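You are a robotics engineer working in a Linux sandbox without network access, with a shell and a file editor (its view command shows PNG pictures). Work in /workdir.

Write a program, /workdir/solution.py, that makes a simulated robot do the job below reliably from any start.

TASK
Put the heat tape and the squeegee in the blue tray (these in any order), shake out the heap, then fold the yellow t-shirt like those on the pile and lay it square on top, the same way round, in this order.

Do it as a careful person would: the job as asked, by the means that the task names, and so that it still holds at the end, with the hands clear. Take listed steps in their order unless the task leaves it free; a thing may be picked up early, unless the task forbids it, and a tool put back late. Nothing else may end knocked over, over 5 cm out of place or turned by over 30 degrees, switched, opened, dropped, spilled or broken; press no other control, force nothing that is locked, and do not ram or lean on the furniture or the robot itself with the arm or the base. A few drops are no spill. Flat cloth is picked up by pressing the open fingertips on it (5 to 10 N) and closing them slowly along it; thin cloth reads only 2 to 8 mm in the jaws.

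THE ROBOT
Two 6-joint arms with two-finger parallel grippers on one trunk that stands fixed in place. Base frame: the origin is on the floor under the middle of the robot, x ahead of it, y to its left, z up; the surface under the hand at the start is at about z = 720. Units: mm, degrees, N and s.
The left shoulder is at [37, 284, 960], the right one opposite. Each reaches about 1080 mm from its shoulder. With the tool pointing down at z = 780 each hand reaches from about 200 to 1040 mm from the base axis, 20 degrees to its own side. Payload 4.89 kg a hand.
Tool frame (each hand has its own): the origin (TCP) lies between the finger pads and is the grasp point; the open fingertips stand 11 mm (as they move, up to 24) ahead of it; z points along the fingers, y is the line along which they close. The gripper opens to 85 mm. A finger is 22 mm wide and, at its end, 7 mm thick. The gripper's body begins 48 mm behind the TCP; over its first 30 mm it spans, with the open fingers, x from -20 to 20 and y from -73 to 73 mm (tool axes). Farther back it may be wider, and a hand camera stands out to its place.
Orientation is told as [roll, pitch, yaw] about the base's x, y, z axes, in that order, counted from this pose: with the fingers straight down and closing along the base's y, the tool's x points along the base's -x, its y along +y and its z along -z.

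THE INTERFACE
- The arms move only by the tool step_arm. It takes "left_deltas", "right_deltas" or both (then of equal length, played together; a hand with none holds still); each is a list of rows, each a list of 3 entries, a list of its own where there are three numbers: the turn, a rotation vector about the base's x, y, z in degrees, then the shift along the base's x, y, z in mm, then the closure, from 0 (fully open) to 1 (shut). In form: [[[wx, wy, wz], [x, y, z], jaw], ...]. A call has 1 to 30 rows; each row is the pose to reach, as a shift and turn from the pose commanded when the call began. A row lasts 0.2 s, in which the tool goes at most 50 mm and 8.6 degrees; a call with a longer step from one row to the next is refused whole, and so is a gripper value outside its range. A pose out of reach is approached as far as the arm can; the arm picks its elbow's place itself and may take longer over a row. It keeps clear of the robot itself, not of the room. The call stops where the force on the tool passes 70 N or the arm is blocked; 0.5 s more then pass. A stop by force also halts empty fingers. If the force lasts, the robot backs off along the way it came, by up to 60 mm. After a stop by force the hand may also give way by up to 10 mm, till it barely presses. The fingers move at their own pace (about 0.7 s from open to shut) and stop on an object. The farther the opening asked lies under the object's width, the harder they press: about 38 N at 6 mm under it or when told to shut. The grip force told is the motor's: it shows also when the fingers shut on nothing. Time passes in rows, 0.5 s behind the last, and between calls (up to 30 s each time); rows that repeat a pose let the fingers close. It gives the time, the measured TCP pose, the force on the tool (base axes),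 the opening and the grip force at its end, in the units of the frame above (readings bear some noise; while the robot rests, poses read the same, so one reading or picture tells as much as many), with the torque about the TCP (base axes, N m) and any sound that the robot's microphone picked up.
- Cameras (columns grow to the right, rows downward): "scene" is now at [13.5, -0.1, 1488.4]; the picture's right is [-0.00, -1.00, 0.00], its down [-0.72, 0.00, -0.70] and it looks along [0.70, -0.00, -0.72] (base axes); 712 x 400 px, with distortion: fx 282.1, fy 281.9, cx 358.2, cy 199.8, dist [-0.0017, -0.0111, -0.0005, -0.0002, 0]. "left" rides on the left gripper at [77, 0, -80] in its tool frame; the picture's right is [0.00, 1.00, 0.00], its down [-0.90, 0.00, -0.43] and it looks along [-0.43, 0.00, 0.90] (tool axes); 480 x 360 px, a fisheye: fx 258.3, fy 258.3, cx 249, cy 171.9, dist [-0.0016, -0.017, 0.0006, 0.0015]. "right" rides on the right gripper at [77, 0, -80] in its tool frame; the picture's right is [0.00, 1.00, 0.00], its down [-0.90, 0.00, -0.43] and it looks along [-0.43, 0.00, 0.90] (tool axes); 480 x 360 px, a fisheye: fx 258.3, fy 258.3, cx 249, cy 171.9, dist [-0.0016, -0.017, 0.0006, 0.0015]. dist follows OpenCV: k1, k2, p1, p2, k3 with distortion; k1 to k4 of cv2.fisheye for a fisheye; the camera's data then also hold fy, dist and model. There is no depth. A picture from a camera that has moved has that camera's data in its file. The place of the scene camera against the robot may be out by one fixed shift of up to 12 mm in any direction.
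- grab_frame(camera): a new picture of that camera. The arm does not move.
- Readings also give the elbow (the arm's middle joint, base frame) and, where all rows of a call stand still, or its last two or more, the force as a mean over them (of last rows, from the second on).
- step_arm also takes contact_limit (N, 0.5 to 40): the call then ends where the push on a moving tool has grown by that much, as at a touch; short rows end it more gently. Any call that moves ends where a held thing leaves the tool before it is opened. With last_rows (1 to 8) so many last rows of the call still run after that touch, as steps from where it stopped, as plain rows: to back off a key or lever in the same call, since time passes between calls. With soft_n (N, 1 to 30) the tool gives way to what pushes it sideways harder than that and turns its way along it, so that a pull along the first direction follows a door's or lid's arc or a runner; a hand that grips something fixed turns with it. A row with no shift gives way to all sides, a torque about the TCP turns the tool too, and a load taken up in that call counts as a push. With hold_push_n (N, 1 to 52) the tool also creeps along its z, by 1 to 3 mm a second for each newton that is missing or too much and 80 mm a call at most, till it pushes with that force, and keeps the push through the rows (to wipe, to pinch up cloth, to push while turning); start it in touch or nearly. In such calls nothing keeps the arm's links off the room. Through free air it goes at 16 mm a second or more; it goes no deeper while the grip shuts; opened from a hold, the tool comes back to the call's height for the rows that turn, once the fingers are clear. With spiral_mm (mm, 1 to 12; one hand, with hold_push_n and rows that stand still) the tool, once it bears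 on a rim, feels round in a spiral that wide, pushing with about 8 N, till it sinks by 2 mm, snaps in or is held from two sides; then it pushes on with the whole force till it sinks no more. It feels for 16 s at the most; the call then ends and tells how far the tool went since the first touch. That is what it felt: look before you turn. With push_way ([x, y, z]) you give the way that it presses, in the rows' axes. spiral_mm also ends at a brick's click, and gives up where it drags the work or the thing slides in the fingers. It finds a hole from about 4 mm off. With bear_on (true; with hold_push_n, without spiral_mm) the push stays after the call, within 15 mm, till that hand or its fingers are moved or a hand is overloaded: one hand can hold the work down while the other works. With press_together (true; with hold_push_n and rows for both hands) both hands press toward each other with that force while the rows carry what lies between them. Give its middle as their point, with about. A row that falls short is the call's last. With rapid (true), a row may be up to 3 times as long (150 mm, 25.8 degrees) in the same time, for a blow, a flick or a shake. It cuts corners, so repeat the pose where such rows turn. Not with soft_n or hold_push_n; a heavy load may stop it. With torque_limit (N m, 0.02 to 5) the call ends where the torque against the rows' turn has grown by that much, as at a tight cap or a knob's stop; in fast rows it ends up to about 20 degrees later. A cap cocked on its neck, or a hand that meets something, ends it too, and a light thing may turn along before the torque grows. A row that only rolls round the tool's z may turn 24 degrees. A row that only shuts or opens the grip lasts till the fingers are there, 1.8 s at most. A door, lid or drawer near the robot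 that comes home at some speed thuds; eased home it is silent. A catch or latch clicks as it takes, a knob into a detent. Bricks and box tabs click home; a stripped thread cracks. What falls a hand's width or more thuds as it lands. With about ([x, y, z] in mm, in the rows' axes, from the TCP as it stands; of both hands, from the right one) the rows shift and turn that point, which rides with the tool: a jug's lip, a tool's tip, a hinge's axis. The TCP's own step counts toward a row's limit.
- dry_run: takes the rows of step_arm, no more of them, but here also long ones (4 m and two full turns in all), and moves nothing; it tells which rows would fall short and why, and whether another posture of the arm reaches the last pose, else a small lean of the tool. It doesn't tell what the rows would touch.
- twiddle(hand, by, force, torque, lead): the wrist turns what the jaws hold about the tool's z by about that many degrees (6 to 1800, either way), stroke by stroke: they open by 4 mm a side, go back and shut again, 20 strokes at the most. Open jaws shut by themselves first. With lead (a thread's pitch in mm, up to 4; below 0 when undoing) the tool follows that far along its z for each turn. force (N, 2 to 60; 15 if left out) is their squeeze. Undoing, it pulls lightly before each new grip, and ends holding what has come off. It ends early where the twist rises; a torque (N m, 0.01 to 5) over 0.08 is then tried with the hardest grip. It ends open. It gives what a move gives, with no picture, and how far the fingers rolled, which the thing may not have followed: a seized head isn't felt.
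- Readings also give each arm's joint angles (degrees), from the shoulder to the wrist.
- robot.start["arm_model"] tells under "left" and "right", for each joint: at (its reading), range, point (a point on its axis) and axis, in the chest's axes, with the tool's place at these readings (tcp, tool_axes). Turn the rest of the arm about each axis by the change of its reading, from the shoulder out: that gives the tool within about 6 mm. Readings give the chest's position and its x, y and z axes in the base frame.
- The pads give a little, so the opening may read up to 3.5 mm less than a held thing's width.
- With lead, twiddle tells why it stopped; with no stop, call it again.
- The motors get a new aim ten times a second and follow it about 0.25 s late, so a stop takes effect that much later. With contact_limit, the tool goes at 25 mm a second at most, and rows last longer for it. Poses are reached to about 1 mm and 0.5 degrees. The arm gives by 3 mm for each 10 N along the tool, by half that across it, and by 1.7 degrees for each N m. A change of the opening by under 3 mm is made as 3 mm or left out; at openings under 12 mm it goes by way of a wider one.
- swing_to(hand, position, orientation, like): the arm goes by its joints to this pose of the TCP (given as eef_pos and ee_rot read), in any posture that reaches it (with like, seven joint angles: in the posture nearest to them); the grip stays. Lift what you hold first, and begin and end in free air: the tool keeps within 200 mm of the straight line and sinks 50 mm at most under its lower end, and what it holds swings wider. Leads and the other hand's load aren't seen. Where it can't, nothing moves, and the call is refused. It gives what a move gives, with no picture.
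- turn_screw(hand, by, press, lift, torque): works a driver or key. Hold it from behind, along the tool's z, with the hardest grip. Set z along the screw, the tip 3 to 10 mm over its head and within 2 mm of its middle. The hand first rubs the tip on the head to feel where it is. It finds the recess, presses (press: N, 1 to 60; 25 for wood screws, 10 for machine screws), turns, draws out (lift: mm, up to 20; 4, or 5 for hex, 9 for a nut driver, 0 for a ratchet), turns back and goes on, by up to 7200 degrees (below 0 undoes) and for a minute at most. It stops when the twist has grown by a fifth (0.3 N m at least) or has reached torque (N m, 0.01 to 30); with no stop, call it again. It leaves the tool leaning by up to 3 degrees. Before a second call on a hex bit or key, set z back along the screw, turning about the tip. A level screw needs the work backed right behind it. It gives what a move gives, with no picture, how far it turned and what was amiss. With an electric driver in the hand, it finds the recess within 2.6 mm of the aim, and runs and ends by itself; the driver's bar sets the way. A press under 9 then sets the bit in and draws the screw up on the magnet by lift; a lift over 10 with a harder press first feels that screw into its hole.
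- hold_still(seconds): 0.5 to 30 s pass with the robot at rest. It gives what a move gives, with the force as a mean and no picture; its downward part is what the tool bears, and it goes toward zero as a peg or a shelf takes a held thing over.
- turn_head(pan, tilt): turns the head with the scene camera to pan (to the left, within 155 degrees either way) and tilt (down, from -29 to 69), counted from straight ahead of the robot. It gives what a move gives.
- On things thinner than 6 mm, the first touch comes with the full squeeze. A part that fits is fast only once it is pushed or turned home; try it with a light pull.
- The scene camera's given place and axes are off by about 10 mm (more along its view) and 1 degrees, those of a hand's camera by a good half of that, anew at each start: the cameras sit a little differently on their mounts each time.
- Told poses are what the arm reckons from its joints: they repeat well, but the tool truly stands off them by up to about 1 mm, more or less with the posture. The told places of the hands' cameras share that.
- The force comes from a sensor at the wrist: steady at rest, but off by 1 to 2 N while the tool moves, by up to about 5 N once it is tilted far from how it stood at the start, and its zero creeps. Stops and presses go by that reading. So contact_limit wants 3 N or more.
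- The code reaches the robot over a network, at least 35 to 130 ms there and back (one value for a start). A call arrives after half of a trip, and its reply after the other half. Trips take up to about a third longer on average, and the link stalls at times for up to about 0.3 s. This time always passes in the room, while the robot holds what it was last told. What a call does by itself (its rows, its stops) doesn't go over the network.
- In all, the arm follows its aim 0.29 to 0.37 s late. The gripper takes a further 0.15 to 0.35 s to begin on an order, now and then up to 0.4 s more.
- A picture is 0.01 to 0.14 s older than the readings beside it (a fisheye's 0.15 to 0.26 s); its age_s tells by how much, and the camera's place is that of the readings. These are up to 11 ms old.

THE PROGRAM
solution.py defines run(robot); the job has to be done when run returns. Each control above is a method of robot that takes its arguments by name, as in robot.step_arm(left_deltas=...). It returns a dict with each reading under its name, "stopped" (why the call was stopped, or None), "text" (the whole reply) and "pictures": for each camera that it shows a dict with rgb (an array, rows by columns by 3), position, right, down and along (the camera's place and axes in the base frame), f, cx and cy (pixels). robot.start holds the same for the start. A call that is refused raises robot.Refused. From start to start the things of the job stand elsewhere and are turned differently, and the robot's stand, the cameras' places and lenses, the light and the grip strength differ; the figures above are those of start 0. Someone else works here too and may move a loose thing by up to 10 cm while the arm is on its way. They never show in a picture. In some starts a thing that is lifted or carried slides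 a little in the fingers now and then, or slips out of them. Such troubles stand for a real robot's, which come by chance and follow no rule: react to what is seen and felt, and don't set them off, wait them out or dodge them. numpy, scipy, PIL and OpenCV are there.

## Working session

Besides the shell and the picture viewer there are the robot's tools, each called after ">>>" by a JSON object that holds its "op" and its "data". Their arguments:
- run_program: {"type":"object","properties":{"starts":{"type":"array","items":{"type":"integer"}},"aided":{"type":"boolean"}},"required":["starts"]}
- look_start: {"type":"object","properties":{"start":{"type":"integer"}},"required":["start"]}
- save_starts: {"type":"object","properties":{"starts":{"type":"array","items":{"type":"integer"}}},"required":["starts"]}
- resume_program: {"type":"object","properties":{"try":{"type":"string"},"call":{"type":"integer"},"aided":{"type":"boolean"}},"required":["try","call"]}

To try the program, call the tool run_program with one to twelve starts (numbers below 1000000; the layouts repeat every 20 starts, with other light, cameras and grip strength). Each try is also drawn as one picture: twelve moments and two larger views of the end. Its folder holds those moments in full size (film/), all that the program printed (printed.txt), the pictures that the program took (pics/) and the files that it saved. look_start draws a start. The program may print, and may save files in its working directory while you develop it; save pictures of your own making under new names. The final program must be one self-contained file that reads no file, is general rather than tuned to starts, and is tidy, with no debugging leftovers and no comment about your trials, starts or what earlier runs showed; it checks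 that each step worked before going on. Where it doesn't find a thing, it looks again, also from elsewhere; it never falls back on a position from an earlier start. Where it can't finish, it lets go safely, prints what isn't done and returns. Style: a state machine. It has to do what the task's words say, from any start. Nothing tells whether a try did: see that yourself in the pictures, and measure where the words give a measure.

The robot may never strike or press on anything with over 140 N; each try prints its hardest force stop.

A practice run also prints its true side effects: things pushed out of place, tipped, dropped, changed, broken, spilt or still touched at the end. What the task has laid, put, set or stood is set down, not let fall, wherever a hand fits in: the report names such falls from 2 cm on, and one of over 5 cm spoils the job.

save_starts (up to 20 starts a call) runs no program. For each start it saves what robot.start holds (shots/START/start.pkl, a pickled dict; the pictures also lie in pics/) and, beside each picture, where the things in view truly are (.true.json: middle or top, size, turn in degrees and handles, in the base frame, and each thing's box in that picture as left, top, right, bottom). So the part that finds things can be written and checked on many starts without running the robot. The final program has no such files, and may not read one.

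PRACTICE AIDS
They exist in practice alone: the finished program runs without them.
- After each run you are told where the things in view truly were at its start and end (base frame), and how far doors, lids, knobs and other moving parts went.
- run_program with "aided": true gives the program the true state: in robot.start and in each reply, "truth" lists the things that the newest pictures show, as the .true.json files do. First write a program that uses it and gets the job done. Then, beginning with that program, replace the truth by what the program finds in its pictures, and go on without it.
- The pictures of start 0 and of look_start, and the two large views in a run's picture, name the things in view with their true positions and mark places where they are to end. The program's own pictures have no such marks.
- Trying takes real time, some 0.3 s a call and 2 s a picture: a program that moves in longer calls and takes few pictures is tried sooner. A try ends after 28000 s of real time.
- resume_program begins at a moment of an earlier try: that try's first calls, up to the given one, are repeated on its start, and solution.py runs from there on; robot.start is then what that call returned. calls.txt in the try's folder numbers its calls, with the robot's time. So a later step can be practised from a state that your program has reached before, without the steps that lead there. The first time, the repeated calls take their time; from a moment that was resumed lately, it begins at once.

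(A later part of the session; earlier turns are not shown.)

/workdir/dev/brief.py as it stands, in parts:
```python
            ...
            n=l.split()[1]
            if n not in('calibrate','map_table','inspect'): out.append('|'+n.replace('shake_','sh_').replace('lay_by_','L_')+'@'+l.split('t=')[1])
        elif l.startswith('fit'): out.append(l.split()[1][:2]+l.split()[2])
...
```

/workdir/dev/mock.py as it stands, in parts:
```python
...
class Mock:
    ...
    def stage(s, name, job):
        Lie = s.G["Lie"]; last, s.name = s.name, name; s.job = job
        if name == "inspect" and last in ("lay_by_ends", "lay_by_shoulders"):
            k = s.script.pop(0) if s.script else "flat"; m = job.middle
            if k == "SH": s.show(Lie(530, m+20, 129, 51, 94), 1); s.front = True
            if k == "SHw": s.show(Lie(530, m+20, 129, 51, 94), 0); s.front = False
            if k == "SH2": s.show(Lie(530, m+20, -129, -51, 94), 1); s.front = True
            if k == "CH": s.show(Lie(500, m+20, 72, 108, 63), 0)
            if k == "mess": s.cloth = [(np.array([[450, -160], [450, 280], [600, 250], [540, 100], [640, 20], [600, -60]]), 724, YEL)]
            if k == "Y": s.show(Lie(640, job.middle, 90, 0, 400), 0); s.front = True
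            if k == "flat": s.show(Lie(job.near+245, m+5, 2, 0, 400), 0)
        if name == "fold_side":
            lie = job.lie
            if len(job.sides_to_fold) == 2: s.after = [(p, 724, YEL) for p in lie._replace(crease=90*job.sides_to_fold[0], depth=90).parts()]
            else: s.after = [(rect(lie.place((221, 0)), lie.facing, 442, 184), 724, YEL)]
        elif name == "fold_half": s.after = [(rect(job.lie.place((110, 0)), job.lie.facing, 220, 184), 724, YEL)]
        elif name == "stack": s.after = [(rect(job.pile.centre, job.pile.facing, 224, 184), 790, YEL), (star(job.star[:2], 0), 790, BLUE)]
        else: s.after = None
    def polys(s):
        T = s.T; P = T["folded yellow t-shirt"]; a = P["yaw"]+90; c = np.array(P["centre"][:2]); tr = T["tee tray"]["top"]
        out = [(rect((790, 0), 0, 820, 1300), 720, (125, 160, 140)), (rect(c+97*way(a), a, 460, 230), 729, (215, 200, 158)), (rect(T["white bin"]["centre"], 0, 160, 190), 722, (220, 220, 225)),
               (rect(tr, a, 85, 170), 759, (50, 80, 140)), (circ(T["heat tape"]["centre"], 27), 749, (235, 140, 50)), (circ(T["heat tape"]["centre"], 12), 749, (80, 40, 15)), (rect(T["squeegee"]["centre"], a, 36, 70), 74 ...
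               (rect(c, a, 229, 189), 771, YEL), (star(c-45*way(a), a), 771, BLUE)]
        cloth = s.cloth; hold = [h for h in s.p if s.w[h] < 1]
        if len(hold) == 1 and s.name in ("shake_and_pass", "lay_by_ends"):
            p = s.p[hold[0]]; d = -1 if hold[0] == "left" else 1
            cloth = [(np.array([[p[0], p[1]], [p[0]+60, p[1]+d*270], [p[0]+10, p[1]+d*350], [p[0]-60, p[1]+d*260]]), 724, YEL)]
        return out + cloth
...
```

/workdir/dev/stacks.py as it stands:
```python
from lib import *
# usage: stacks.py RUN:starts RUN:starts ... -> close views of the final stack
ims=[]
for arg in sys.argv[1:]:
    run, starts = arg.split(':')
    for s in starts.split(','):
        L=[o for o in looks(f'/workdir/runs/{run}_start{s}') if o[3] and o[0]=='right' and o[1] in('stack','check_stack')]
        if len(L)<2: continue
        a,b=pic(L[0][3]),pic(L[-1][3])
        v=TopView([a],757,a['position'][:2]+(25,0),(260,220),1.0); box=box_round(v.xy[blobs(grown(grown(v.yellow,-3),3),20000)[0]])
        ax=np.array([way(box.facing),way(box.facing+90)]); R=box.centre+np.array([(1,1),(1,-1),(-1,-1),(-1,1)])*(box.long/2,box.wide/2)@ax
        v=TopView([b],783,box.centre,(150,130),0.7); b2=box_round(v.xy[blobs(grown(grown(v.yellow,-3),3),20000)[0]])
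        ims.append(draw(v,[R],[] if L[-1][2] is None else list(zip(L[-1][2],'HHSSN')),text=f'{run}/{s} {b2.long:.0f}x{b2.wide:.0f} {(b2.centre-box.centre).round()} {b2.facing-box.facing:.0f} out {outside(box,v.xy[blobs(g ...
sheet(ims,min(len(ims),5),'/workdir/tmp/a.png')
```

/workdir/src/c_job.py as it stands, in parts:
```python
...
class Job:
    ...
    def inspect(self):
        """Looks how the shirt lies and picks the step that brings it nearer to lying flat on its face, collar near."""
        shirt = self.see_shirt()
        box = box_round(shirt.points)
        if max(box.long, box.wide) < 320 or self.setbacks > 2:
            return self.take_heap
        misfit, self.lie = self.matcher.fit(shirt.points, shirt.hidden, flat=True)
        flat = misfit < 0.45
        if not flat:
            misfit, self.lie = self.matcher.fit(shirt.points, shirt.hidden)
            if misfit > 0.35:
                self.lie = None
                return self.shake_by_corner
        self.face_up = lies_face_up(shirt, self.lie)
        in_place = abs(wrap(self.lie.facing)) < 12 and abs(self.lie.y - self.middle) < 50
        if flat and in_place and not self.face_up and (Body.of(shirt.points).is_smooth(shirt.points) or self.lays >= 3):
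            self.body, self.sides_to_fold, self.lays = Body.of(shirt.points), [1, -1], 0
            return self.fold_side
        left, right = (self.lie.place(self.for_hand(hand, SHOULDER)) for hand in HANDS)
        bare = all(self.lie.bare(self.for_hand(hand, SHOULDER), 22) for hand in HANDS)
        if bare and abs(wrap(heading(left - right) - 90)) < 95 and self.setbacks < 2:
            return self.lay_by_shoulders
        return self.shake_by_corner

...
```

>>> {"op": "run_program", "data": {"starts": [200,201,202,203,204,205,206,207,208,209,210,211], "aided": false}}

```text
start 200: the program ran to its end; ended at 1091 s after 537 calls; force stops 0; side effects: none; picture: runs/018_start200/film.png
truly, at the start (base frame, mm): heat tape middle [756.0, -331.0, 739.0], turned -102.0 degrees; tee tray top [842.0, -410.0, 733.0], turned -102.0 degrees; squeegee middle [734.0, -438.0, 740.0], turned -102.0 degrees; yellow t-shirt middle [630.0, 46.0, 748.0], its own corners (two of the hem, then the upper outer ends) [[565.0, 59.0, 722.0], [601.0, -26.0, 722.0], [634.0, -50.0, 721.0], [579.0, 124.0, 721.0]], the middle of its top edge [731.0, 33.0, 722.0], 20% lying open; folded yellow t-shirt middle [570.0, -356.0, 760.0], turned -101.0 degrees; folded yellow t-shirt middle [568.0, -356.0, 739.0], turned -103.0 degrees; shirt board middle [666.0, -373.0, 724.0], turned -102.0 degrees; napkin middle [702.0, 403.0, 738.0], its own corners [[626.0, 484.0, 725.0], [630.0, 325.0, 724.0], [775.0, 313.0, 734.0], [775.0, 483.0, 725.0]], 36% lying open; white bin middle [702.0, 405.0, 740.0], turned -90.0 degrees; blue tray middle [842.0, -410.0, 744.0], turned -102.0 degrees
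truly, at the end (base frame, mm): heat tape middle [851.0, -378.0, 743.0], turned -102.0 degrees; tee tray top [842.0, -410.0, 733.0], turned -102.0 degrees; squeegee middle [835.0, -447.0, 744.0], turned -102.0 degrees; yellow t-shirt middle [557.0, -357.0, 784.0], its own corners (two of the hem, then the upper outer ends) [[652.0, -332.0, 778.0], [640.0, -411.0, 780.0], [573.0, -423.0, 782.0], [560.0, -338.0, 776.0]], the middle of its top edge [668.0, -390.0, 772.0], 28% lying open; folded yellow t-shirt middle [570.0, -356.0, 760.0], turned -101.0 degrees; folded yellow t-shirt middle [568.0, -356.0, 739.0], turned -103.0 degrees; shirt board middle [666.0, -373.0, 724.0], turned -102.0 degrees; napkin middle [702.0, 403.0, 738.0], its own corners [[626.0, 484.0, 725.0], [630.0, 325.0, 724.0], [775.0, 313.0, 734.0], [775.0, 483.0, 725.0]], 36% lying open; white bin middle [702.0, 405.0, 740.0], turned -90.0 degrees
Setback: the folded shirt measures 212 by 208 mm.
Setback: the left hand holds no cloth.
Setback: the arms were stopped: a pose is out of reach.
Setback: the arms were stopped: stopped in row 15 (left hand): the held thing left the tool; the commanded pose is now the measured one.
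Done.

start 201: the program ran to its end; ended at 582 s after 307 calls; force stops 0; side effects: none; picture: runs/018_start201/film.png
truly, at the start (base frame, mm): heat tape middle [777.0, -285.0, 739.0], turned -94.0 degrees; tee tray top [873.0, -351.0, 733.0], turned -94.0 degrees; squeegee middle [770.0, -395.0, 740.0], turned -94.0 degrees; yellow t-shirt middle [635.0, 52.0, 748.0], its own corners (two of the hem, then the upper outer ends) [[596.0, 105.0, 722.0], [565.0, 18.0, 722.0], [573.0, -22.0, 721.0], [650.0, 144.0, 721.0]], the middle of its top edge [701.0, -25.0, 722.0], 20% lying open; folded yellow t-shirt middle [596.0, -337.0, 760.0], turned -92.0 degrees; folded yellow t-shirt middle [595.0, -336.0, 739.0], turned -95.0 degrees; shirt board middle [693.0, -340.0, 724.0], turned -94.0 degrees; napkin middle [702.0, 403.0, 738.0], its own corners [[626.0, 484.0, 725.0], [630.0, 325.0, 724.0], [775.0, 313.0, 734.0], [775.0, 483.0, 725.0]], 36% lying open; white bin middle [702.0, 405.0, 740.0], turned -90.0 degrees; blue tray middle [873.0, -351.0, 744.0], turned -94.0 degrees
truly, at the end (base frame, mm): heat tape middle [877.0, -318.0, 743.0], turned -94.0 degrees; tee tray top [873.0, -351.0, 733.0], turned -94.0 degrees; squeegee middle [871.0, -389.0, 744.0], turned -94.0 degrees; yellow t-shirt middle [580.0, -340.0, 784.0], its own corners (two of the hem, then the upper outer ends) [[681.0, -286.0, 779.0], [659.0, -388.0, 782.0], [614.0, -308.0, 775.0], [601.0, -369.0, 796.0]], the middle of its top edge [695.0, -348.0, 772.0], 29% lying open; folded yellow t-shirt middle [596.0, -337.0, 760.0], turned -92.0 degrees; folded yellow t-shirt middle [595.0, -336.0, 739.0], turned -95.0 degrees; napkin middle [702.0, 403.0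, 738.0], its own corners [[626.0, 484.0, 725.0], [630.0, 325.0, 724.0], [775.0, 313.0, 734.0], [775.0, 483.0, 725.0]], 36% lying open; white bin middle [702.0, 405.0, 740.0], turned -90.0 degrees; shirt board middle [693.0, -340.0, 724.0], turned -94.0 degrees
Done.

start 202: the program ran to its end; ended at 552 s after 302 calls; force stops 0; side effects: none; picture: runs/018_start202/film.png
truly, at the start (base frame, mm): heat tape middle [747.0, -279.0, 739.0], turned -90.0 degrees; tee tray top [847.0, -340.0, 733.0], turned -90.0 degrees; squeegee middle [747.0, -389.0, 740.0], turned -90.0 degrees; yellow t-shirt middle [641.0, 54.0, 748.0], its own corners (two of the hem, then the upper outer ends) [[642.0, 119.0, 722.0], [566.0, 68.0, 722.0], [548.0, 32.0, 721.0], [709.0, 118.0, 721.0]], the middle of its top edge [647.0, -48.0, 722.0], 20% lying open; shirt board middle [667.0, -339.0, 724.0], turned -90.0 degrees; folded yellow t-shirt middle [570.0, -341.0, 760.0], turned -89.0 degrees; blue tray middle [847.0, -340.0, 744.0], turned -90.0 degrees; folded yellow t-shirt middle [568.0, -338.0, 739.0], turned -92.0 degrees; napkin middle [702.0, 403.0, 738.0], its own corners [[626.0, 484.0, 725.0], [630.0, 325.0, 724.0], [775.0, 313.0, 734.0], [775.0, 483.0, 725.0]], 36% lying open; white bin middle [702.0, 405.0, 740.0], turned -90.0 degrees
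truly, at the end (base frame, mm): heat tape middle [850.0, -307.0, 743.0], turned -90.0 degrees; tee tray top [847.0, -340.0, 733.0], turned -90.0 degrees; squeegee middle [847.0, -378.0, 744.0], turned -91.0 degrees; yellow t-shirt middle [559.0, -348.0, 785.0], its own corners (two of the hem, then the upper outer ends) [[658.0, -301.0, 778.0], [642.0, -420.0, 775.0], [600.0, -371.0, 782.0], [550.0, -297.0, 788.0]], the middle of its top edge [670.0, -341.0, 772.0], 27% lying open; folded yellow t-shirt middle [570.0, -341.0, 760.0], turned -89.0 degrees; folded yellow t-shirt middle [568.0, -338.0, 739.0], turned -92.0 degrees; napkin middle [702.0, 403.0, 738.0], its own corners [[626.0, 484.0, 725.0], [630.0, 325.0, 724.0], [775.0, 313.0, 734.0], [775.0, 483.0, 725.0]], 36% lying open; shirt board middle [667.0, -339.0, 724.0], turned -90.0 degrees; white bin middle [702.0, 405.0, 740.0], turned -90.0 degrees
Done.

start 203: the program ran to its end; ended at 419 s after 244 calls; force stops 0; side effects: none; picture: runs/018_start203/film.png
truly, at the start (base frame, mm): heat tape middle [745.0, -290.0, 739.0], turned -90.0 degrees; tee tray top [845.0, -349.0, 733.0], turned -90.0 degrees; squeegee middle [745.0, -400.0, 740.0], turned -90.0 degrees; yellow t-shirt middle [648.0, 50.0, 748.0], its own corners (two of the hem, then the upper outer ends) [[690.0, 100.0, 722.0], [599.0, 110.0, 722.0], [562.0, 94.0, 721.0], [741.0, 57.0, 721.0]], the middle of its top edge [587.0, -31.0, 722.0], 21% lying open; folded yellow t-shirt middle [568.0, -353.0, 760.0], turned -89.0 degrees; folded yellow t-shirt middle [566.0, -350.0, 739.0], turned -91.0 degrees; shirt board middle [665.0, -350.0, 724.0], turned -90.0 degrees; napkin middle [701.0, 403.0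, 738.0], its own corners [[625.0, 484.0, 725.0], [630.0, 325.0, 724.0], [775.0, 314.0, 734.0], [774.0, 483.0, 725.0]], 36% lying open; white bin middle [702.0, 405.0, 740.0], turned -90.0 degrees; blue tray middle [845.0, -349.0, 744.0], turned -90.0 degrees
truly, at the end (base frame, mm): heat tape middle [847.0, -316.0, 743.0], turned -90.0 degrees; tee tray top [845.0, -349.0, 733.0], turned -90.0 degrees; squeegee middle [846.0, -388.0, 744.0], turned -90.0 degrees; yellow t-shirt middle [547.0, -362.0, 785.0], its own corners (two of the hem, then the upper outer ends) [[641.0, -287.0, 775.0], [616.0, -456.0, 742.0], [560.0, -404.0, 783.0], [559.0, -333.0, 778.0]], the middle of its top edge [667.0, -344.0, 772.0], 29% lying open; folded yellow t-shirt middle [568.0, -353.0, 760.0], turned -89.0 degrees; folded yellow t-shirt middle [566.0, -350.0, 739.0], turned -91.0 degrees; shirt board middle [665.0, -350.0, 724.0], turned -90.0 degrees; napkin middle [701.0, 403.0, 738.0], its own corners [[625.0, 484.0, 725.0], [630.0, 325.0, 724.0], [775.0, 314.0, 734.0], [774.0, 483.0, 725.0]], 36% lying open; white bin middle [702.0, 405.0, 740.0], turned -90.0 degrees
Done.

start 204: the program ran to its end; ended at 346 s after 215 calls; force stops 0; side effects: none; picture: runs/018_start204/film.png
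truly, at the start (base frame, mm): heat tape middle [745.0, -280.0, 739.0], turned -89.0 degrees; tee tray top [846.0, -338.0, 733.0], turned -89.0 degrees; squeegee middle [747.0, -390.0, 740.0], turned -89.0 degrees; yellow t-shirt middle [649.0, 49.0, 748.0], its own corners (two of the hem, then the upper outer ends) [[698.0, 92.0, 722.0], [609.0, 115.0, 722.0], [570.0, 104.0, 721.0], [742.0, 41.0, 721.0]], the middle of its top edge [577.0, -23.0, 722.0], 21% lying open; napkin middle [702.0, 403.0, 738.0], its own corners [[626.0, 484.0, 725.0], [630.0, 325.0, 724.0], [775.0, 313.0, 734.0], [775.0, 483.0, 725.0]], 36% lying open; folded yellow t-shirt middle [569.0, -346.0, 760.0], turned -88.0 degrees; white bin middle [702.0, 405.0, 740.0], turned -90.0 degrees; folded yellow t-shirt middle [568.0, -342.0, 739.0], turned -90.0 degrees; shirt board middle [666.0, -341.0, 724.0], turned -89.0 degrees; blue tray middle [846.0, -338.0, 744.0], turned -89.0 degrees
truly, at the end (base frame, mm): heat tape middle [848.0, -306.0, 743.0], turned -89.0 degrees; tee tray top [846.0, -338.0, 733.0], turned -89.0 degrees; squeegee middle [846.0, -376.0, 744.0], turned -89.0 degrees; yellow t-shirt middle [552.0, -347.0, 787.0], its own corners (two of the hem, then the upper outer ends) [[643.0, -294.0, 779.0], [634.0, -366.0, 781.0], [547.0, -387.0, 782.0], [593.0, -335.0, 782.0]], the middle of its top edge [663.0, -332.0, 772.0], 26% lying open; folded yellow t-shirt middle [569.0, -346.0, 760.0], turned -88.0 degrees; folded yellow t-shirt middle [568.0, -342.0, 739.0], turned -90.0 degrees; napkin middle [702.0, 403.0, 738.0], its own corners [[626.0, 484.0, 725.0], [630.0, 325.0, 724.0], [775.0, 313.0, 734.0], [775.0, 483.0, 725.0]], 36% lying open; shirt board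 middle [666.0, -341.0, 724.0], turned -89.0 degrees; white bin middle [702.0, 405.0, 740.0], turned -90.0 degrees
Done.

start 205: the program ran to its end; ended at 1312 s after 726 calls; force stops 0; side effects: none; picture: runs/018_start205/film.png
truly, at the start (base frame, mm): heat tape middle [747.0, -296.0, 739.0], turned -93.0 degrees; tee tray top [843.0, -361.0, 733.0], turned -93.0 degrees; squeegee middle [740.0, -405.0, 740.0], turned -93.0 degrees; yellow t-shirt middle [642.0, 32.0, 748.0], its own corners (two of the hem, then the upper outer ends) [[660.0, -31.0, 722.0], [718.0, 39.0, 722.0], [726.0, 79.0, 721.0], [595.0, -49.0, 721.0]], the middle of its top edge [607.0, 128.0, 722.0], 20% lying open; folded yellow t-shirt middle [566.0, -348.0, 760.0], turned -92.0 degrees; folded yellow t-shirt middle [564.0, -347.0, 739.0], turned -95.0 degrees; shirt board middle [663.0, -351.0, 724.0], turned -93.0 degrees; napkin middle [702.0, 403.0, 738.0], its own corners [[626.0, 484.0, 725.0], [630.0, 325.0, 724.0], [775.0, 313.0, 734.0], [775.0, 483.0, 725.0]], 36% lying open; white bin middle [702.0, 405.0, 740.0], turned -90.0 degrees; blue tray middle [843.0, -361.0, 744.0], turned -93.0 degrees
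truly, at the end (base frame, mm): heat tape middle [846.0, -328.0, 743.0], turned -112.0 degrees; tee tray top [843.0, -361.0, 733.0], turned -93.0 degrees; squeegee middle [840.0, -400.0, 744.0], turned -93.0 degrees; yellow t-shirt middle [552.0, -353.0, 784.0], its own corners (two of the hem, then the upper outer ends) [[657.0, -303.0, 783.0], [634.0, -434.0, 775.0], [540.0, -453.0, 778.0], [563.0, -311.0, 788.0]], the middle of its top edge [666.0, -364.0, 773.0], 27% lying open; folded yellow t-shirt middle [566.0, -348.0, 760.0], turned -92.0 degrees; folded yellow t-shirt middle [564.0, -347.0, 739.0], turned -95.0 degrees; shirt board middle [663.0, -351.0, 724.0], turned -93.0 degrees; napkin middle [702.0, 403.0, 738.0], its own corners [[626.0, 484.0, 725.0], [630.0, 325.0, 724.0], [775.0, 313.0, 734.0], [775.0, 483.0, 725.0]], 36% lying open; white bin middle [702.0, 405.0, 740.0], turned -90.0 degrees
Setback: something is in the way of the fingers at the heat tape.
Setback: something is in the way of the fingers at the heat tape.
Setback: the heat tape is not between the fingers.
Setback: the folded shirt measures 216 by 206 mm.
Setback: the arms were stopped: a pose is out of reach.
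Setback: the arms were stopped: a pose is out of reach.
Setback: the arms were stopped: a pose is out of reach.
Done.

start 206: the program ran to its end; ended at 363 s after 209 calls; force stops 0; side effects: none; picture: runs/018_start206/film.png
truly, at the start (base frame, mm): heat tape middle [766.0, -332.0, 739.0], turned -97.0 degrees; tee tray top [858.0, -404.0, 733.0], turned -97.0 degrees; squeegee middle [752.0, -441.0, 740.0], turned -97.0 degrees; yellow t-shirt middle [647.0, 35.0, 748.0], its own corners (two of the hem, then the upper outer ends) [[696.0, -9.0, 722.0], [708.0, 82.0, 722.0], [692.0, 120.0, 721.0], [652.0, -58.0, 721.0]], the middle of its top edge [567.0, 97.0, 722.0], 20% lying open; folded yellow t-shirt middle [582.0, -372.0, 760.0], turned -96.0 degrees; folded yellow t-shirt middle [581.0, -374.0, 739.0], turned -99.0 degrees; shirt board middle [679.0, -381.0, 724.0], turned -97.0 degrees; blue tray middle [858.0, -404.0, 744.0], turned -97.0 degrees; napkin middle [702.0, 403.0, 738.0], its own corners [[626.0, 484.0, 725.0], [630.0, 325.0, 724.0], [775.0, 313.0, 734.0], [775.0, 483.0, 725.0]], 36% lying open; white bin middle [702.0, 405.0, 740.0], turned -90.0 degrees
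truly, at the end (base frame, mm): heat tape middle [864.0, -372.0, 743.0], turned -97.0 degrees; tee tray top [858.0, -404.0, 733.0], turned -97.0 degrees; squeegee middle [854.0, -441.0, 744.0], turned -97.0 degrees; yellow t-shirt middle [566.0, -373.0, 785.0], its own corners (two of the hem, then the upper outer ends) [[667.0, -343.0, 781.0], [660.0, -431.0, 781.0], [556.0, -427.0, 780.0], [566.0, -309.0, 800.0]], the middle of its top edge [677.0, -391.0, 772.0], 27% lying open; folded yellow t-shirt middle [582.0, -372.0, 760.0], turned -96.0 degrees; folded yellow t-shirt middle [581.0, -374.0, 739.0], turned -99.0 degrees; napkin middle [702.0, 403.0, 738.0], its own corners [[626.0, 484.0, 725.0], [630.0, 325.0, 724.0], [775.0, 313.0, 734.0], [775.0, 483.0, 725.0]], 36% lying open; shirt board middle [679.0, -381.0, 724.0], turned -97.0 degrees; white bin middle [702.0, 405.0, 740.0], turned -90.0 degrees
Done.

start 207: the program ran to its end; ended at 1031 s after 543 calls; force stops 0; side effects: none; picture: runs/018_start207/film.png
truly, at the start (base frame, mm): heat tape middle [786.0, -288.0, 739.0], turned -90.0 degrees; tee tray top [886.0, -348.0, 733.0], turned -90.0 degrees; squeegee middle [786.0, -398.0, 740.0], turned -90.0 degrees; yellow t-shirt middle [647.0, 35.0, 748.0], its own corners (two of the hem, then the upper outer ends) [[696.0, -10.0, 722.0], [708.0, 81.0, 722.0], [693.0, 119.0, 721.0], [650.0, -59.0, 721.0]], the middle of its top edge [567.0, 98.0, 722.0], 20% lying open; folded yellow t-shirt middle [609.0, -351.0, 760.0], turned -89.0 degrees; folded yellow t-shirt middle [608.0, -348.0, 739.0], turned -91.0 degrees; shirt board middle [706.0, -348.0, 724.0], turned -90.0 degrees; napkin middle [702.0,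 403.0, 738.0], its own corners [[626.0, 484.0, 725.0], [630.0, 325.0, 724.0], [775.0, 313.0, 734.0], [775.0, 483.0, 725.0]], 36% lying open; white bin middle [702.0, 405.0, 740.0], turned -90.0 degrees
truly, at the end (base frame, mm): heat tape middle [888.0, -316.0, 743.0], turned -90.0 degrees; tee tray top [886.0, -348.0, 733.0], turned -90.0 degrees; squeegee middle [886.0, -386.0, 744.0], turned -90.0 degrees; yellow t-shirt middle [598.0, -351.0, 785.0], its own corners (two of the hem, then the upper outer ends) [[695.0, -307.0, 780.0], [653.0, -397.0, 784.0], [619.0, -390.0, 781.0], [638.0, -297.0, 784.0]], the middle of its top edge [708.0, -340.0, 772.0], 28% lying open; folded yellow t-shirt middle [609.0, -351.0, 760.0], turned -89.0 degrees; folded yellow t-shirt middle [608.0, -348.0, 739.0], turned -91.0 degrees; napkin middle [702.0, 403.0, 738.0], its own corners [[626.0, 484.0, 725.0], [630.0, 325.0, 724.0], [775.0, 313.0, 734.0], [775.0, 483.0, 725.0]], 36% lying open; white bin middle [702.0, 405.0, 740.0], turned -90.0 degrees; shirt board middle [706.0, -348.0, 724.0], turned -90.0 degrees
Setback: the squeegee is not between the fingers.
Setback: the arms were stopped: a pose is out of reach.
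Done.

start 208: the program ran to its end; ended at 413 s after 254 calls; force stops 0; side effects: none; picture: runs/018_start208/film.png
truly, at the start (base frame, mm): heat tape middle [774.0, -336.0, 739.0], turned -96.0 degrees; tee tray top [867.0, -406.0, 733.0], turned -96.0 degrees; squeegee middle [762.0, -445.0, 740.0], turned -96.0 degrees; yellow t-shirt middle [648.0, 36.0, 748.0], its own corners (two of the hem, then the upper outer ends) [[704.0, 2.0, 722.0], [700.0, 93.0, 722.0], [679.0, 128.0, 721.0], [668.0, -55.0, 721.0]], the middle of its top edge [559.0, 84.0, 722.0], 21% lying open; folded yellow t-shirt middle [591.0, -379.0, 760.0], turned -95.0 degrees; folded yellow t-shirt middle [590.0, -380.0, 739.0], turned -98.0 degrees; shirt board middle [688.0, -387.0, 724.0], turned -96.0 degrees; napkin middle [701.0, 403.0, 738.0], its own corners [[625.0, 484.0, 725.0], [630.0, 325.0, 724.0], [775.0, 314.0, 734.0], [774.0, 483.0, 725.0]], 36% lying open; white bin middle [702.0, 405.0, 740.0], turned -90.0 degrees; blue tray middle [867.0, -406.0, 744.0], turned -96.0 degrees
truly, at the end (base frame, mm): heat tape middle [872.0, -373.0, 743.0], turned -96.0 degrees; tee tray top [867.0, -406.0, 733.0], turned -96.0 degrees; squeegee middle [864.0, -444.0, 744.0], turned -96.0 degrees; yellow t-shirt middle [579.0, -378.0, 784.0], its own corners (two of the hem, then the upper outer ends) [[680.0, -348.0, 778.0], [677.0, -436.0, 775.0], [595.0, -355.0, 785.0], [580.0, -324.0, 783.0]], the middle of its top edge [695.0, -378.0, 772.0], 27% lying open; folded yellow t-shirt middle [591.0, -379.0, 760.0], turned -95.0 degrees; folded yellow t-shirt middle [590.0, -380.0, 739.0], turned -98.0 degrees; napkin middle [701.0, 403.0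, 738.0], its own corners [[625.0, 484.0, 725.0], [630.0, 325.0, 724.0], [775.0, 314.0, 734.0], [774.0, 483.0, 725.0]], 36% lying open; shirt board middle [688.0, -387.0, 724.0], turned -96.0 degrees; white bin middle [702.0, 405.0, 740.0], turned -90.0 degrees
Setback: something is in the way of the fingers at the heat tape.
Done.

start 209: the program ran to its end; ended at 440 s after 245 calls; force stops 0; side effects: none; picture: runs/018_start209/film.png
truly, at the start (base frame, mm): heat tape middle [770.0, -328.0, 739.0], turned -108.0 degrees; tee tray top [847.0, -415.0, 733.0], turned -108.0 degrees; squeegee middle [737.0, -432.0, 740.0], turned -108.0 degrees; yellow t-shirt middle [629.0, 45.0, 748.0], its own corners (two of the hem, then the upper outer ends) [[564.0, 53.0, 722.0], [607.0, -28.0, 722.0], [641.0, -50.0, 721.0], [573.0, 119.0, 721.0]], the middle of its top edge [731.0, 40.0, 722.0], 20% lying open; folded yellow t-shirt middle [582.0, -334.0, 760.0], turned -106.0 degrees; folded yellow t-shirt middle [580.0, -330.0, 739.0], turned -109.0 degrees; shirt board middle [676.0, -361.0, 724.0], turned -108.0 degrees; napkin middle [702.0, 403.0, 738.0], its own corners [[626.0, 484.0, 725.0], [630.0, 325.0, 724.0], [775.0, 313.0, 734.0], [775.0, 483.0, 725.0]], 36% lying open; white bin middle [702.0, 405.0, 740.0], turned -90.0 degrees; blue tray middle [847.0, -415.0, 744.0], turned -108.0 degrees
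truly, at the end (base frame, mm): heat tape middle [859.0, -383.0, 743.0], turned -108.0 degrees; tee tray top [847.0, -415.0, 733.0], turned -108.0 degrees; squeegee middle [837.0, -451.0, 744.0], turned -107.0 degrees; yellow t-shirt middle [573.0, -327.0, 783.0], its own corners (two of the hem, then the upper outer ends) [[668.0, -314.0, 779.0], [657.0, -391.0, 779.0], [571.0, -367.0, 780.0], [610.0, -362.0, 793.0]], the middle of its top edge [683.0, -339.0, 772.0], 28% lying open; folded yellow t-shirt middle [582.0, -334.0, 760.0], turned -106.0 degrees; folded yellow t-shirt middle [580.0, -330.0, 739.0], turned -109.0 degrees; napkin middle [702.0, 403.0, 738.0], its own corners [[626.0, 484.0, 725.0], [630.0, 325.0, 724.0], [775.0, 313.0, 734.0], [775.0, 483.0, 725.0]], 36% lying open; shirt board middle [676.0, -361.0, 724.0], turned -108.0 degrees; white bin middle [702.0, 405.0, 740.0], turned -90.0 degrees
Setback: the right hand holds no cloth.
Done.

start 210: the program ran to its end; ended at 626 s after 334 calls; force stops 0; side effects: none; picture: runs/018_start210/film.png
truly, at the start (base frame, mm): heat tape middle [773.0, -282.0, 739.0], turned -94.0 degrees; tee tray top [869.0, -348.0, 733.0], turned -94.0 degrees; squeegee middle [766.0, -391.0, 740.0], turned -94.0 degrees; yellow t-shirt middle [632.0, 36.0, 748.0], its own corners (two of the hem, then the upper outer ends) [[587.0, -12.0, 722.0], [678.0, -26.0, 722.0], [715.0, -12.0, 721.0], [539.0, 34.0, 721.0]], the middle of its top edge [696.0, 115.0, 722.0], 20% lying open; folded yellow t-shirt middle [592.0, -333.0, 760.0], turned -93.0 degrees; folded yellow t-shirt middle [591.0, -332.0, 739.0], turned -95.0 degrees; shirt board middle [689.0, -336.0, 724.0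], turned -94.0 degrees; napkin middle [702.0, 403.0, 738.0], its own corners [[626.0, 484.0, 725.0], [630.0, 325.0, 724.0], [775.0, 313.0, 734.0], [775.0, 483.0, 725.0]], 36% lying open; white bin middle [702.0, 405.0, 740.0], turned -90.0 degrees; blue tray middle [869.0, -348.0, 744.0], turned -94.0 degrees
truly, at the end (base frame, mm): heat tape middle [874.0, -315.0, 743.0], turned -94.0 degrees; tee tray top [869.0, -348.0, 733.0], turned -94.0 degrees; squeegee middle [867.0, -387.0, 744.0], turned -94.0 degrees; yellow t-shirt middle [578.0, -334.0, 784.0], its own corners (two of the hem, then the upper outer ends) [[676.0, -284.0, 776.0], [676.0, -367.0, 783.0], [602.0, -370.0, 795.0], [591.0, -307.0, 778.0]], the middle of its top edge [692.0, -325.0, 772.0], 27% lying open; folded yellow t-shirt middle [592.0, -333.0, 760.0], turned -93.0 degrees; folded yellow t-shirt middle [591.0, -332.0, 739.0], turned -95.0 degrees; napkin middle [702.0, 403.0, 738.0], its own corners [[626.0, 484.0, 725.0], [630.0, 325.0, 724.0], [775.0, 313.0, 734.0], [775.0, 483.0, 725.0]], 36% lying open; white bin middle [702.0, 405.0, 740.0], turned -90.0 degrees; shirt board middle [689.0, -336.0, 724.0], turned -94.0 degrees
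Setback: the arms were stopped: a pose is out of reach.
Done.

start 211: the program ran to its end; ended at 590 s after 305 calls; force stops 0; side effects: none; picture: runs/018_start211/film.png
truly, at the start (base frame, mm): heat tape middle [785.0, -331.0, 739.0], turned -93.0 degrees; tee tray top [882.0, -396.0, 733.0], turned -93.0 degrees; squeegee middle [779.0, -440.0, 740.0], turned -93.0 degrees; yellow t-shirt middle [630.0, 39.0, 748.0], its own corners (two of the hem, then the upper outer ends) [[571.0, 10.0, 722.0], [652.0, -35.0, 722.0], [692.0, -34.0, 721.0], [542.0, 70.0, 721.0]], the middle of its top edge [717.0, 91.0, 722.0], 20% lying open; folded yellow t-shirt middle [605.0, -383.0, 760.0], turned -92.0 degrees; folded yellow t-shirt middle [603.0, -382.0, 739.0], turned -95.0 degrees; shirt board middle [702.0, -386.0, 724.0], turned -93.0 degrees; napkin middle [701.0, 403.0, 738.0], its own corners [[625.0, 484.0, 725.0], [630.0, 325.0, 724.0], [775.0, 314.0, 734.0], [774.0, 483.0, 725.0]], 36% lying open; white bin middle [702.0, 405.0, 740.0], turned -90.0 degrees; blue tray middle [882.0, -396.0, 744.0], turned -93.0 degrees
truly, at the end (base frame, mm): heat tape middle [885.0, -364.0, 743.0], turned -93.0 degrees; tee tray top [882.0, -396.0, 733.0], turned -93.0 degrees; squeegee middle [880.0, -434.0, 744.0], turned -93.0 degrees; yellow t-shirt middle [594.0, -386.0, 786.0], its own corners (two of the hem, then the upper outer ends) [[697.0, -347.0, 777.0], [681.0, -419.0, 782.0], [564.0, -426.0, 793.0], [625.0, -373.0, 778.0]], the middle of its top edge [709.0, -375.0, 772.0], 26% lying open; folded yellow t-shirt middle [605.0, -383.0, 760.0], turned -92.0 degrees; folded yellow t-shirt middle [603.0, -382.0,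 739.0], turned -95.0 degrees; napkin middle [701.0, 403.0, 738.0], its own corners [[625.0, 484.0, 725.0], [630.0, 325.0, 724.0], [775.0, 314.0, 734.0], [774.0, 483.0, 725.0]], 36% lying open; white bin middle [702.0, 405.0, 740.0], turned -90.0 degrees; shirt board middle [702.0, -386.0, 724.0], turned -93.0 degrees
Done.
```

```bash
cd /workdir/dev && cp -r ../src ../old/src_018 && sed -i 's/sheet(ims,min(len(ims),5)/sheet(ims,min(len(ims),6)/; s/^        a,b=pic(L\[0\]\[3\]),pic(L\[-1\]\[3\])/        a,b=pic([o for o in L if o[1]=="stack"][0][3]),pic(L[-1][3])/' stacks.py && python3 stacks.py 018:200,201,202,203,204,205,206,207,208,209,210,211; cat brief.py; for s in 200 201 202 203 204 205 206 207 208 209 210 211; do echo -n "$s: "; grep -h "^==\|^note\|SETBACK" ../runs/018_start$s/log.txt | sed 's/== //; s/ t=[0-9]*//; s/inspect//; s/shake_by_corner/C/; s/lay_by_ends/E/; s/lay_by_shoulders/S/; s/take_heap/H/; s/shake_and_pass/P/; s/fold_side/f/; s/fold_half/h/; s/check_stack/chk/; s/calibrate//; s/map_table//; s/note //; s/   SETBACK.*/!/; s/recover//' | tr '\n' ' ' | tr -s ' '; echo; done
```

```text
import sys,re,glob
for d in sorted(glob.glob(f'/workdir/runs/{sys.argv[1]}_start*'), key=lambda d:int(d.split('start')[1])):
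    if len(sys.argv)>2 and d.split('start')[1] not in sys.argv[2:]: continue
    out=[]
    for l in open(d+'/log.txt'):
        l=l.strip()
        if l.startswith('== '):
            n=l.split()[1]
            if n not in('calibrate','map_table','inspect'): out.append('|'+n.replace('shake_','sh_').replace('lay_by_','L_')+'@'+l.split('t=')[1])
        elif l.startswith('fit'): out.append(l.split()[1][:2]+l.split()[2])
        elif l.startswith('SETBACK'): out.append('!!'+l[8:60])
        elif l.startswith('span'): out.append('sp'+l.split()[1][:3])
        elif l.startswith('resync'): out.append('RS')
        elif l.startswith('!! tight'): out.append('T')
        elif l.startswith('end') or l.startswith('note'): out.append(l[:70])
    print(d.split('start')[1]+':',' '.join(out))
200:  stow stow stow H P E C E C E S SMOOTH:191/184,sh3.6,L422,c0,h143 f f h ! H P E ! E C E C E C E C E C E C E ! E ! E S rough:206/185,sh-2.7,L437,c14,h144 S SMOOTH:201/194,sh-2.2,L439,c10,h151 f f h stack chk 
201:  stow stow stow H P E C E C E C E S rough:217/218,sh4.6,L427,c3,h149 S rough:225/245,sh2.5,L439,c4,h140 S rough:209/239,sh2.4,L439,c4,h139 f f h stack chk 
202:  stow stow stow H P E C E C E C E S rough:192/221,sh-2.5,L434,c4,h120 S SMOOTH:203/196,sh-3.3,L438,c8,h154 f f h stack chk 
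203:  stow stow stow H P E S rough:202/208,sh3.2,L428,c3,h140 S rough:195/196,sh-0.0,L434,c10,h128 S rough:205/186,sh-0.2,L436,c0,h131 f f h stack chk 
204:  stow stow stow H P E S SMOOTH:202/186,sh4.5,L436,c9,h148 f f h stack chk 
205:  stow ! stow ! stow ! stow stow stow H P E C E C E C E C E S SMOOTH:187/201,sh-2.1,L432,c11,h144 f f h ! H P E S rough:195/217,sh2.3,L434,c12,h148 S SMOOTH:190/235,sh2.5,L436,c1,h155 f f h stack chk take_off P E C E ! ! ! ! ! ! ! ! chk ! ! ! ! ! chk ! chk H P E S SMOOTH:194/166,sh-3.9,L427,c2,h145 f f h stack chk 
206:  stow stow stow H P E S SMOOTH:175/183,sh2.4,L434,c0,h149 f f h stack chk 
207:  stow stow ! stow stow H P E S SMOOTH:242/178,sh3.3,L426,c6,h150 f f h stack chk take_off P E S SMOOTH:188/181,sh-3.2,L428,c2,h149 f f h stack chk take_off P E C E ! ! ! ! ! ! ! ! chk C E C E S rough:199/186,sh0.1,L427,c4,h140 S SMOOTH:194/181,sh2.1,L436,c6,h145 f f h stack chk 
208:  stow ! stow stow stow H P E S rough:209/210,sh1.5,L429,c1,h137 S SMOOTH:191/221,sh3.5,L437,c3,h156 f f h stack chk 
209:  stow stow stow H P E ! E C E S SMOOTH:238/194,sh4.2,L424,c1,h151 f f h stack chk 
210:  stow stow stow H P E C E C E C E C E ! E S rough:206/155,sh-1.4,L437,c6,h138 S rough:192/167,sh-2.1,L443,c15,h152 S SMOOTH:207/159,sh-3.1,L441,c6,h154 f f h stack chk 
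211:  stow stow stow H P E C E C E C E C E S SMOOTH:207/195,sh4.4,L435,c2,h151 f f h stack chk 
```

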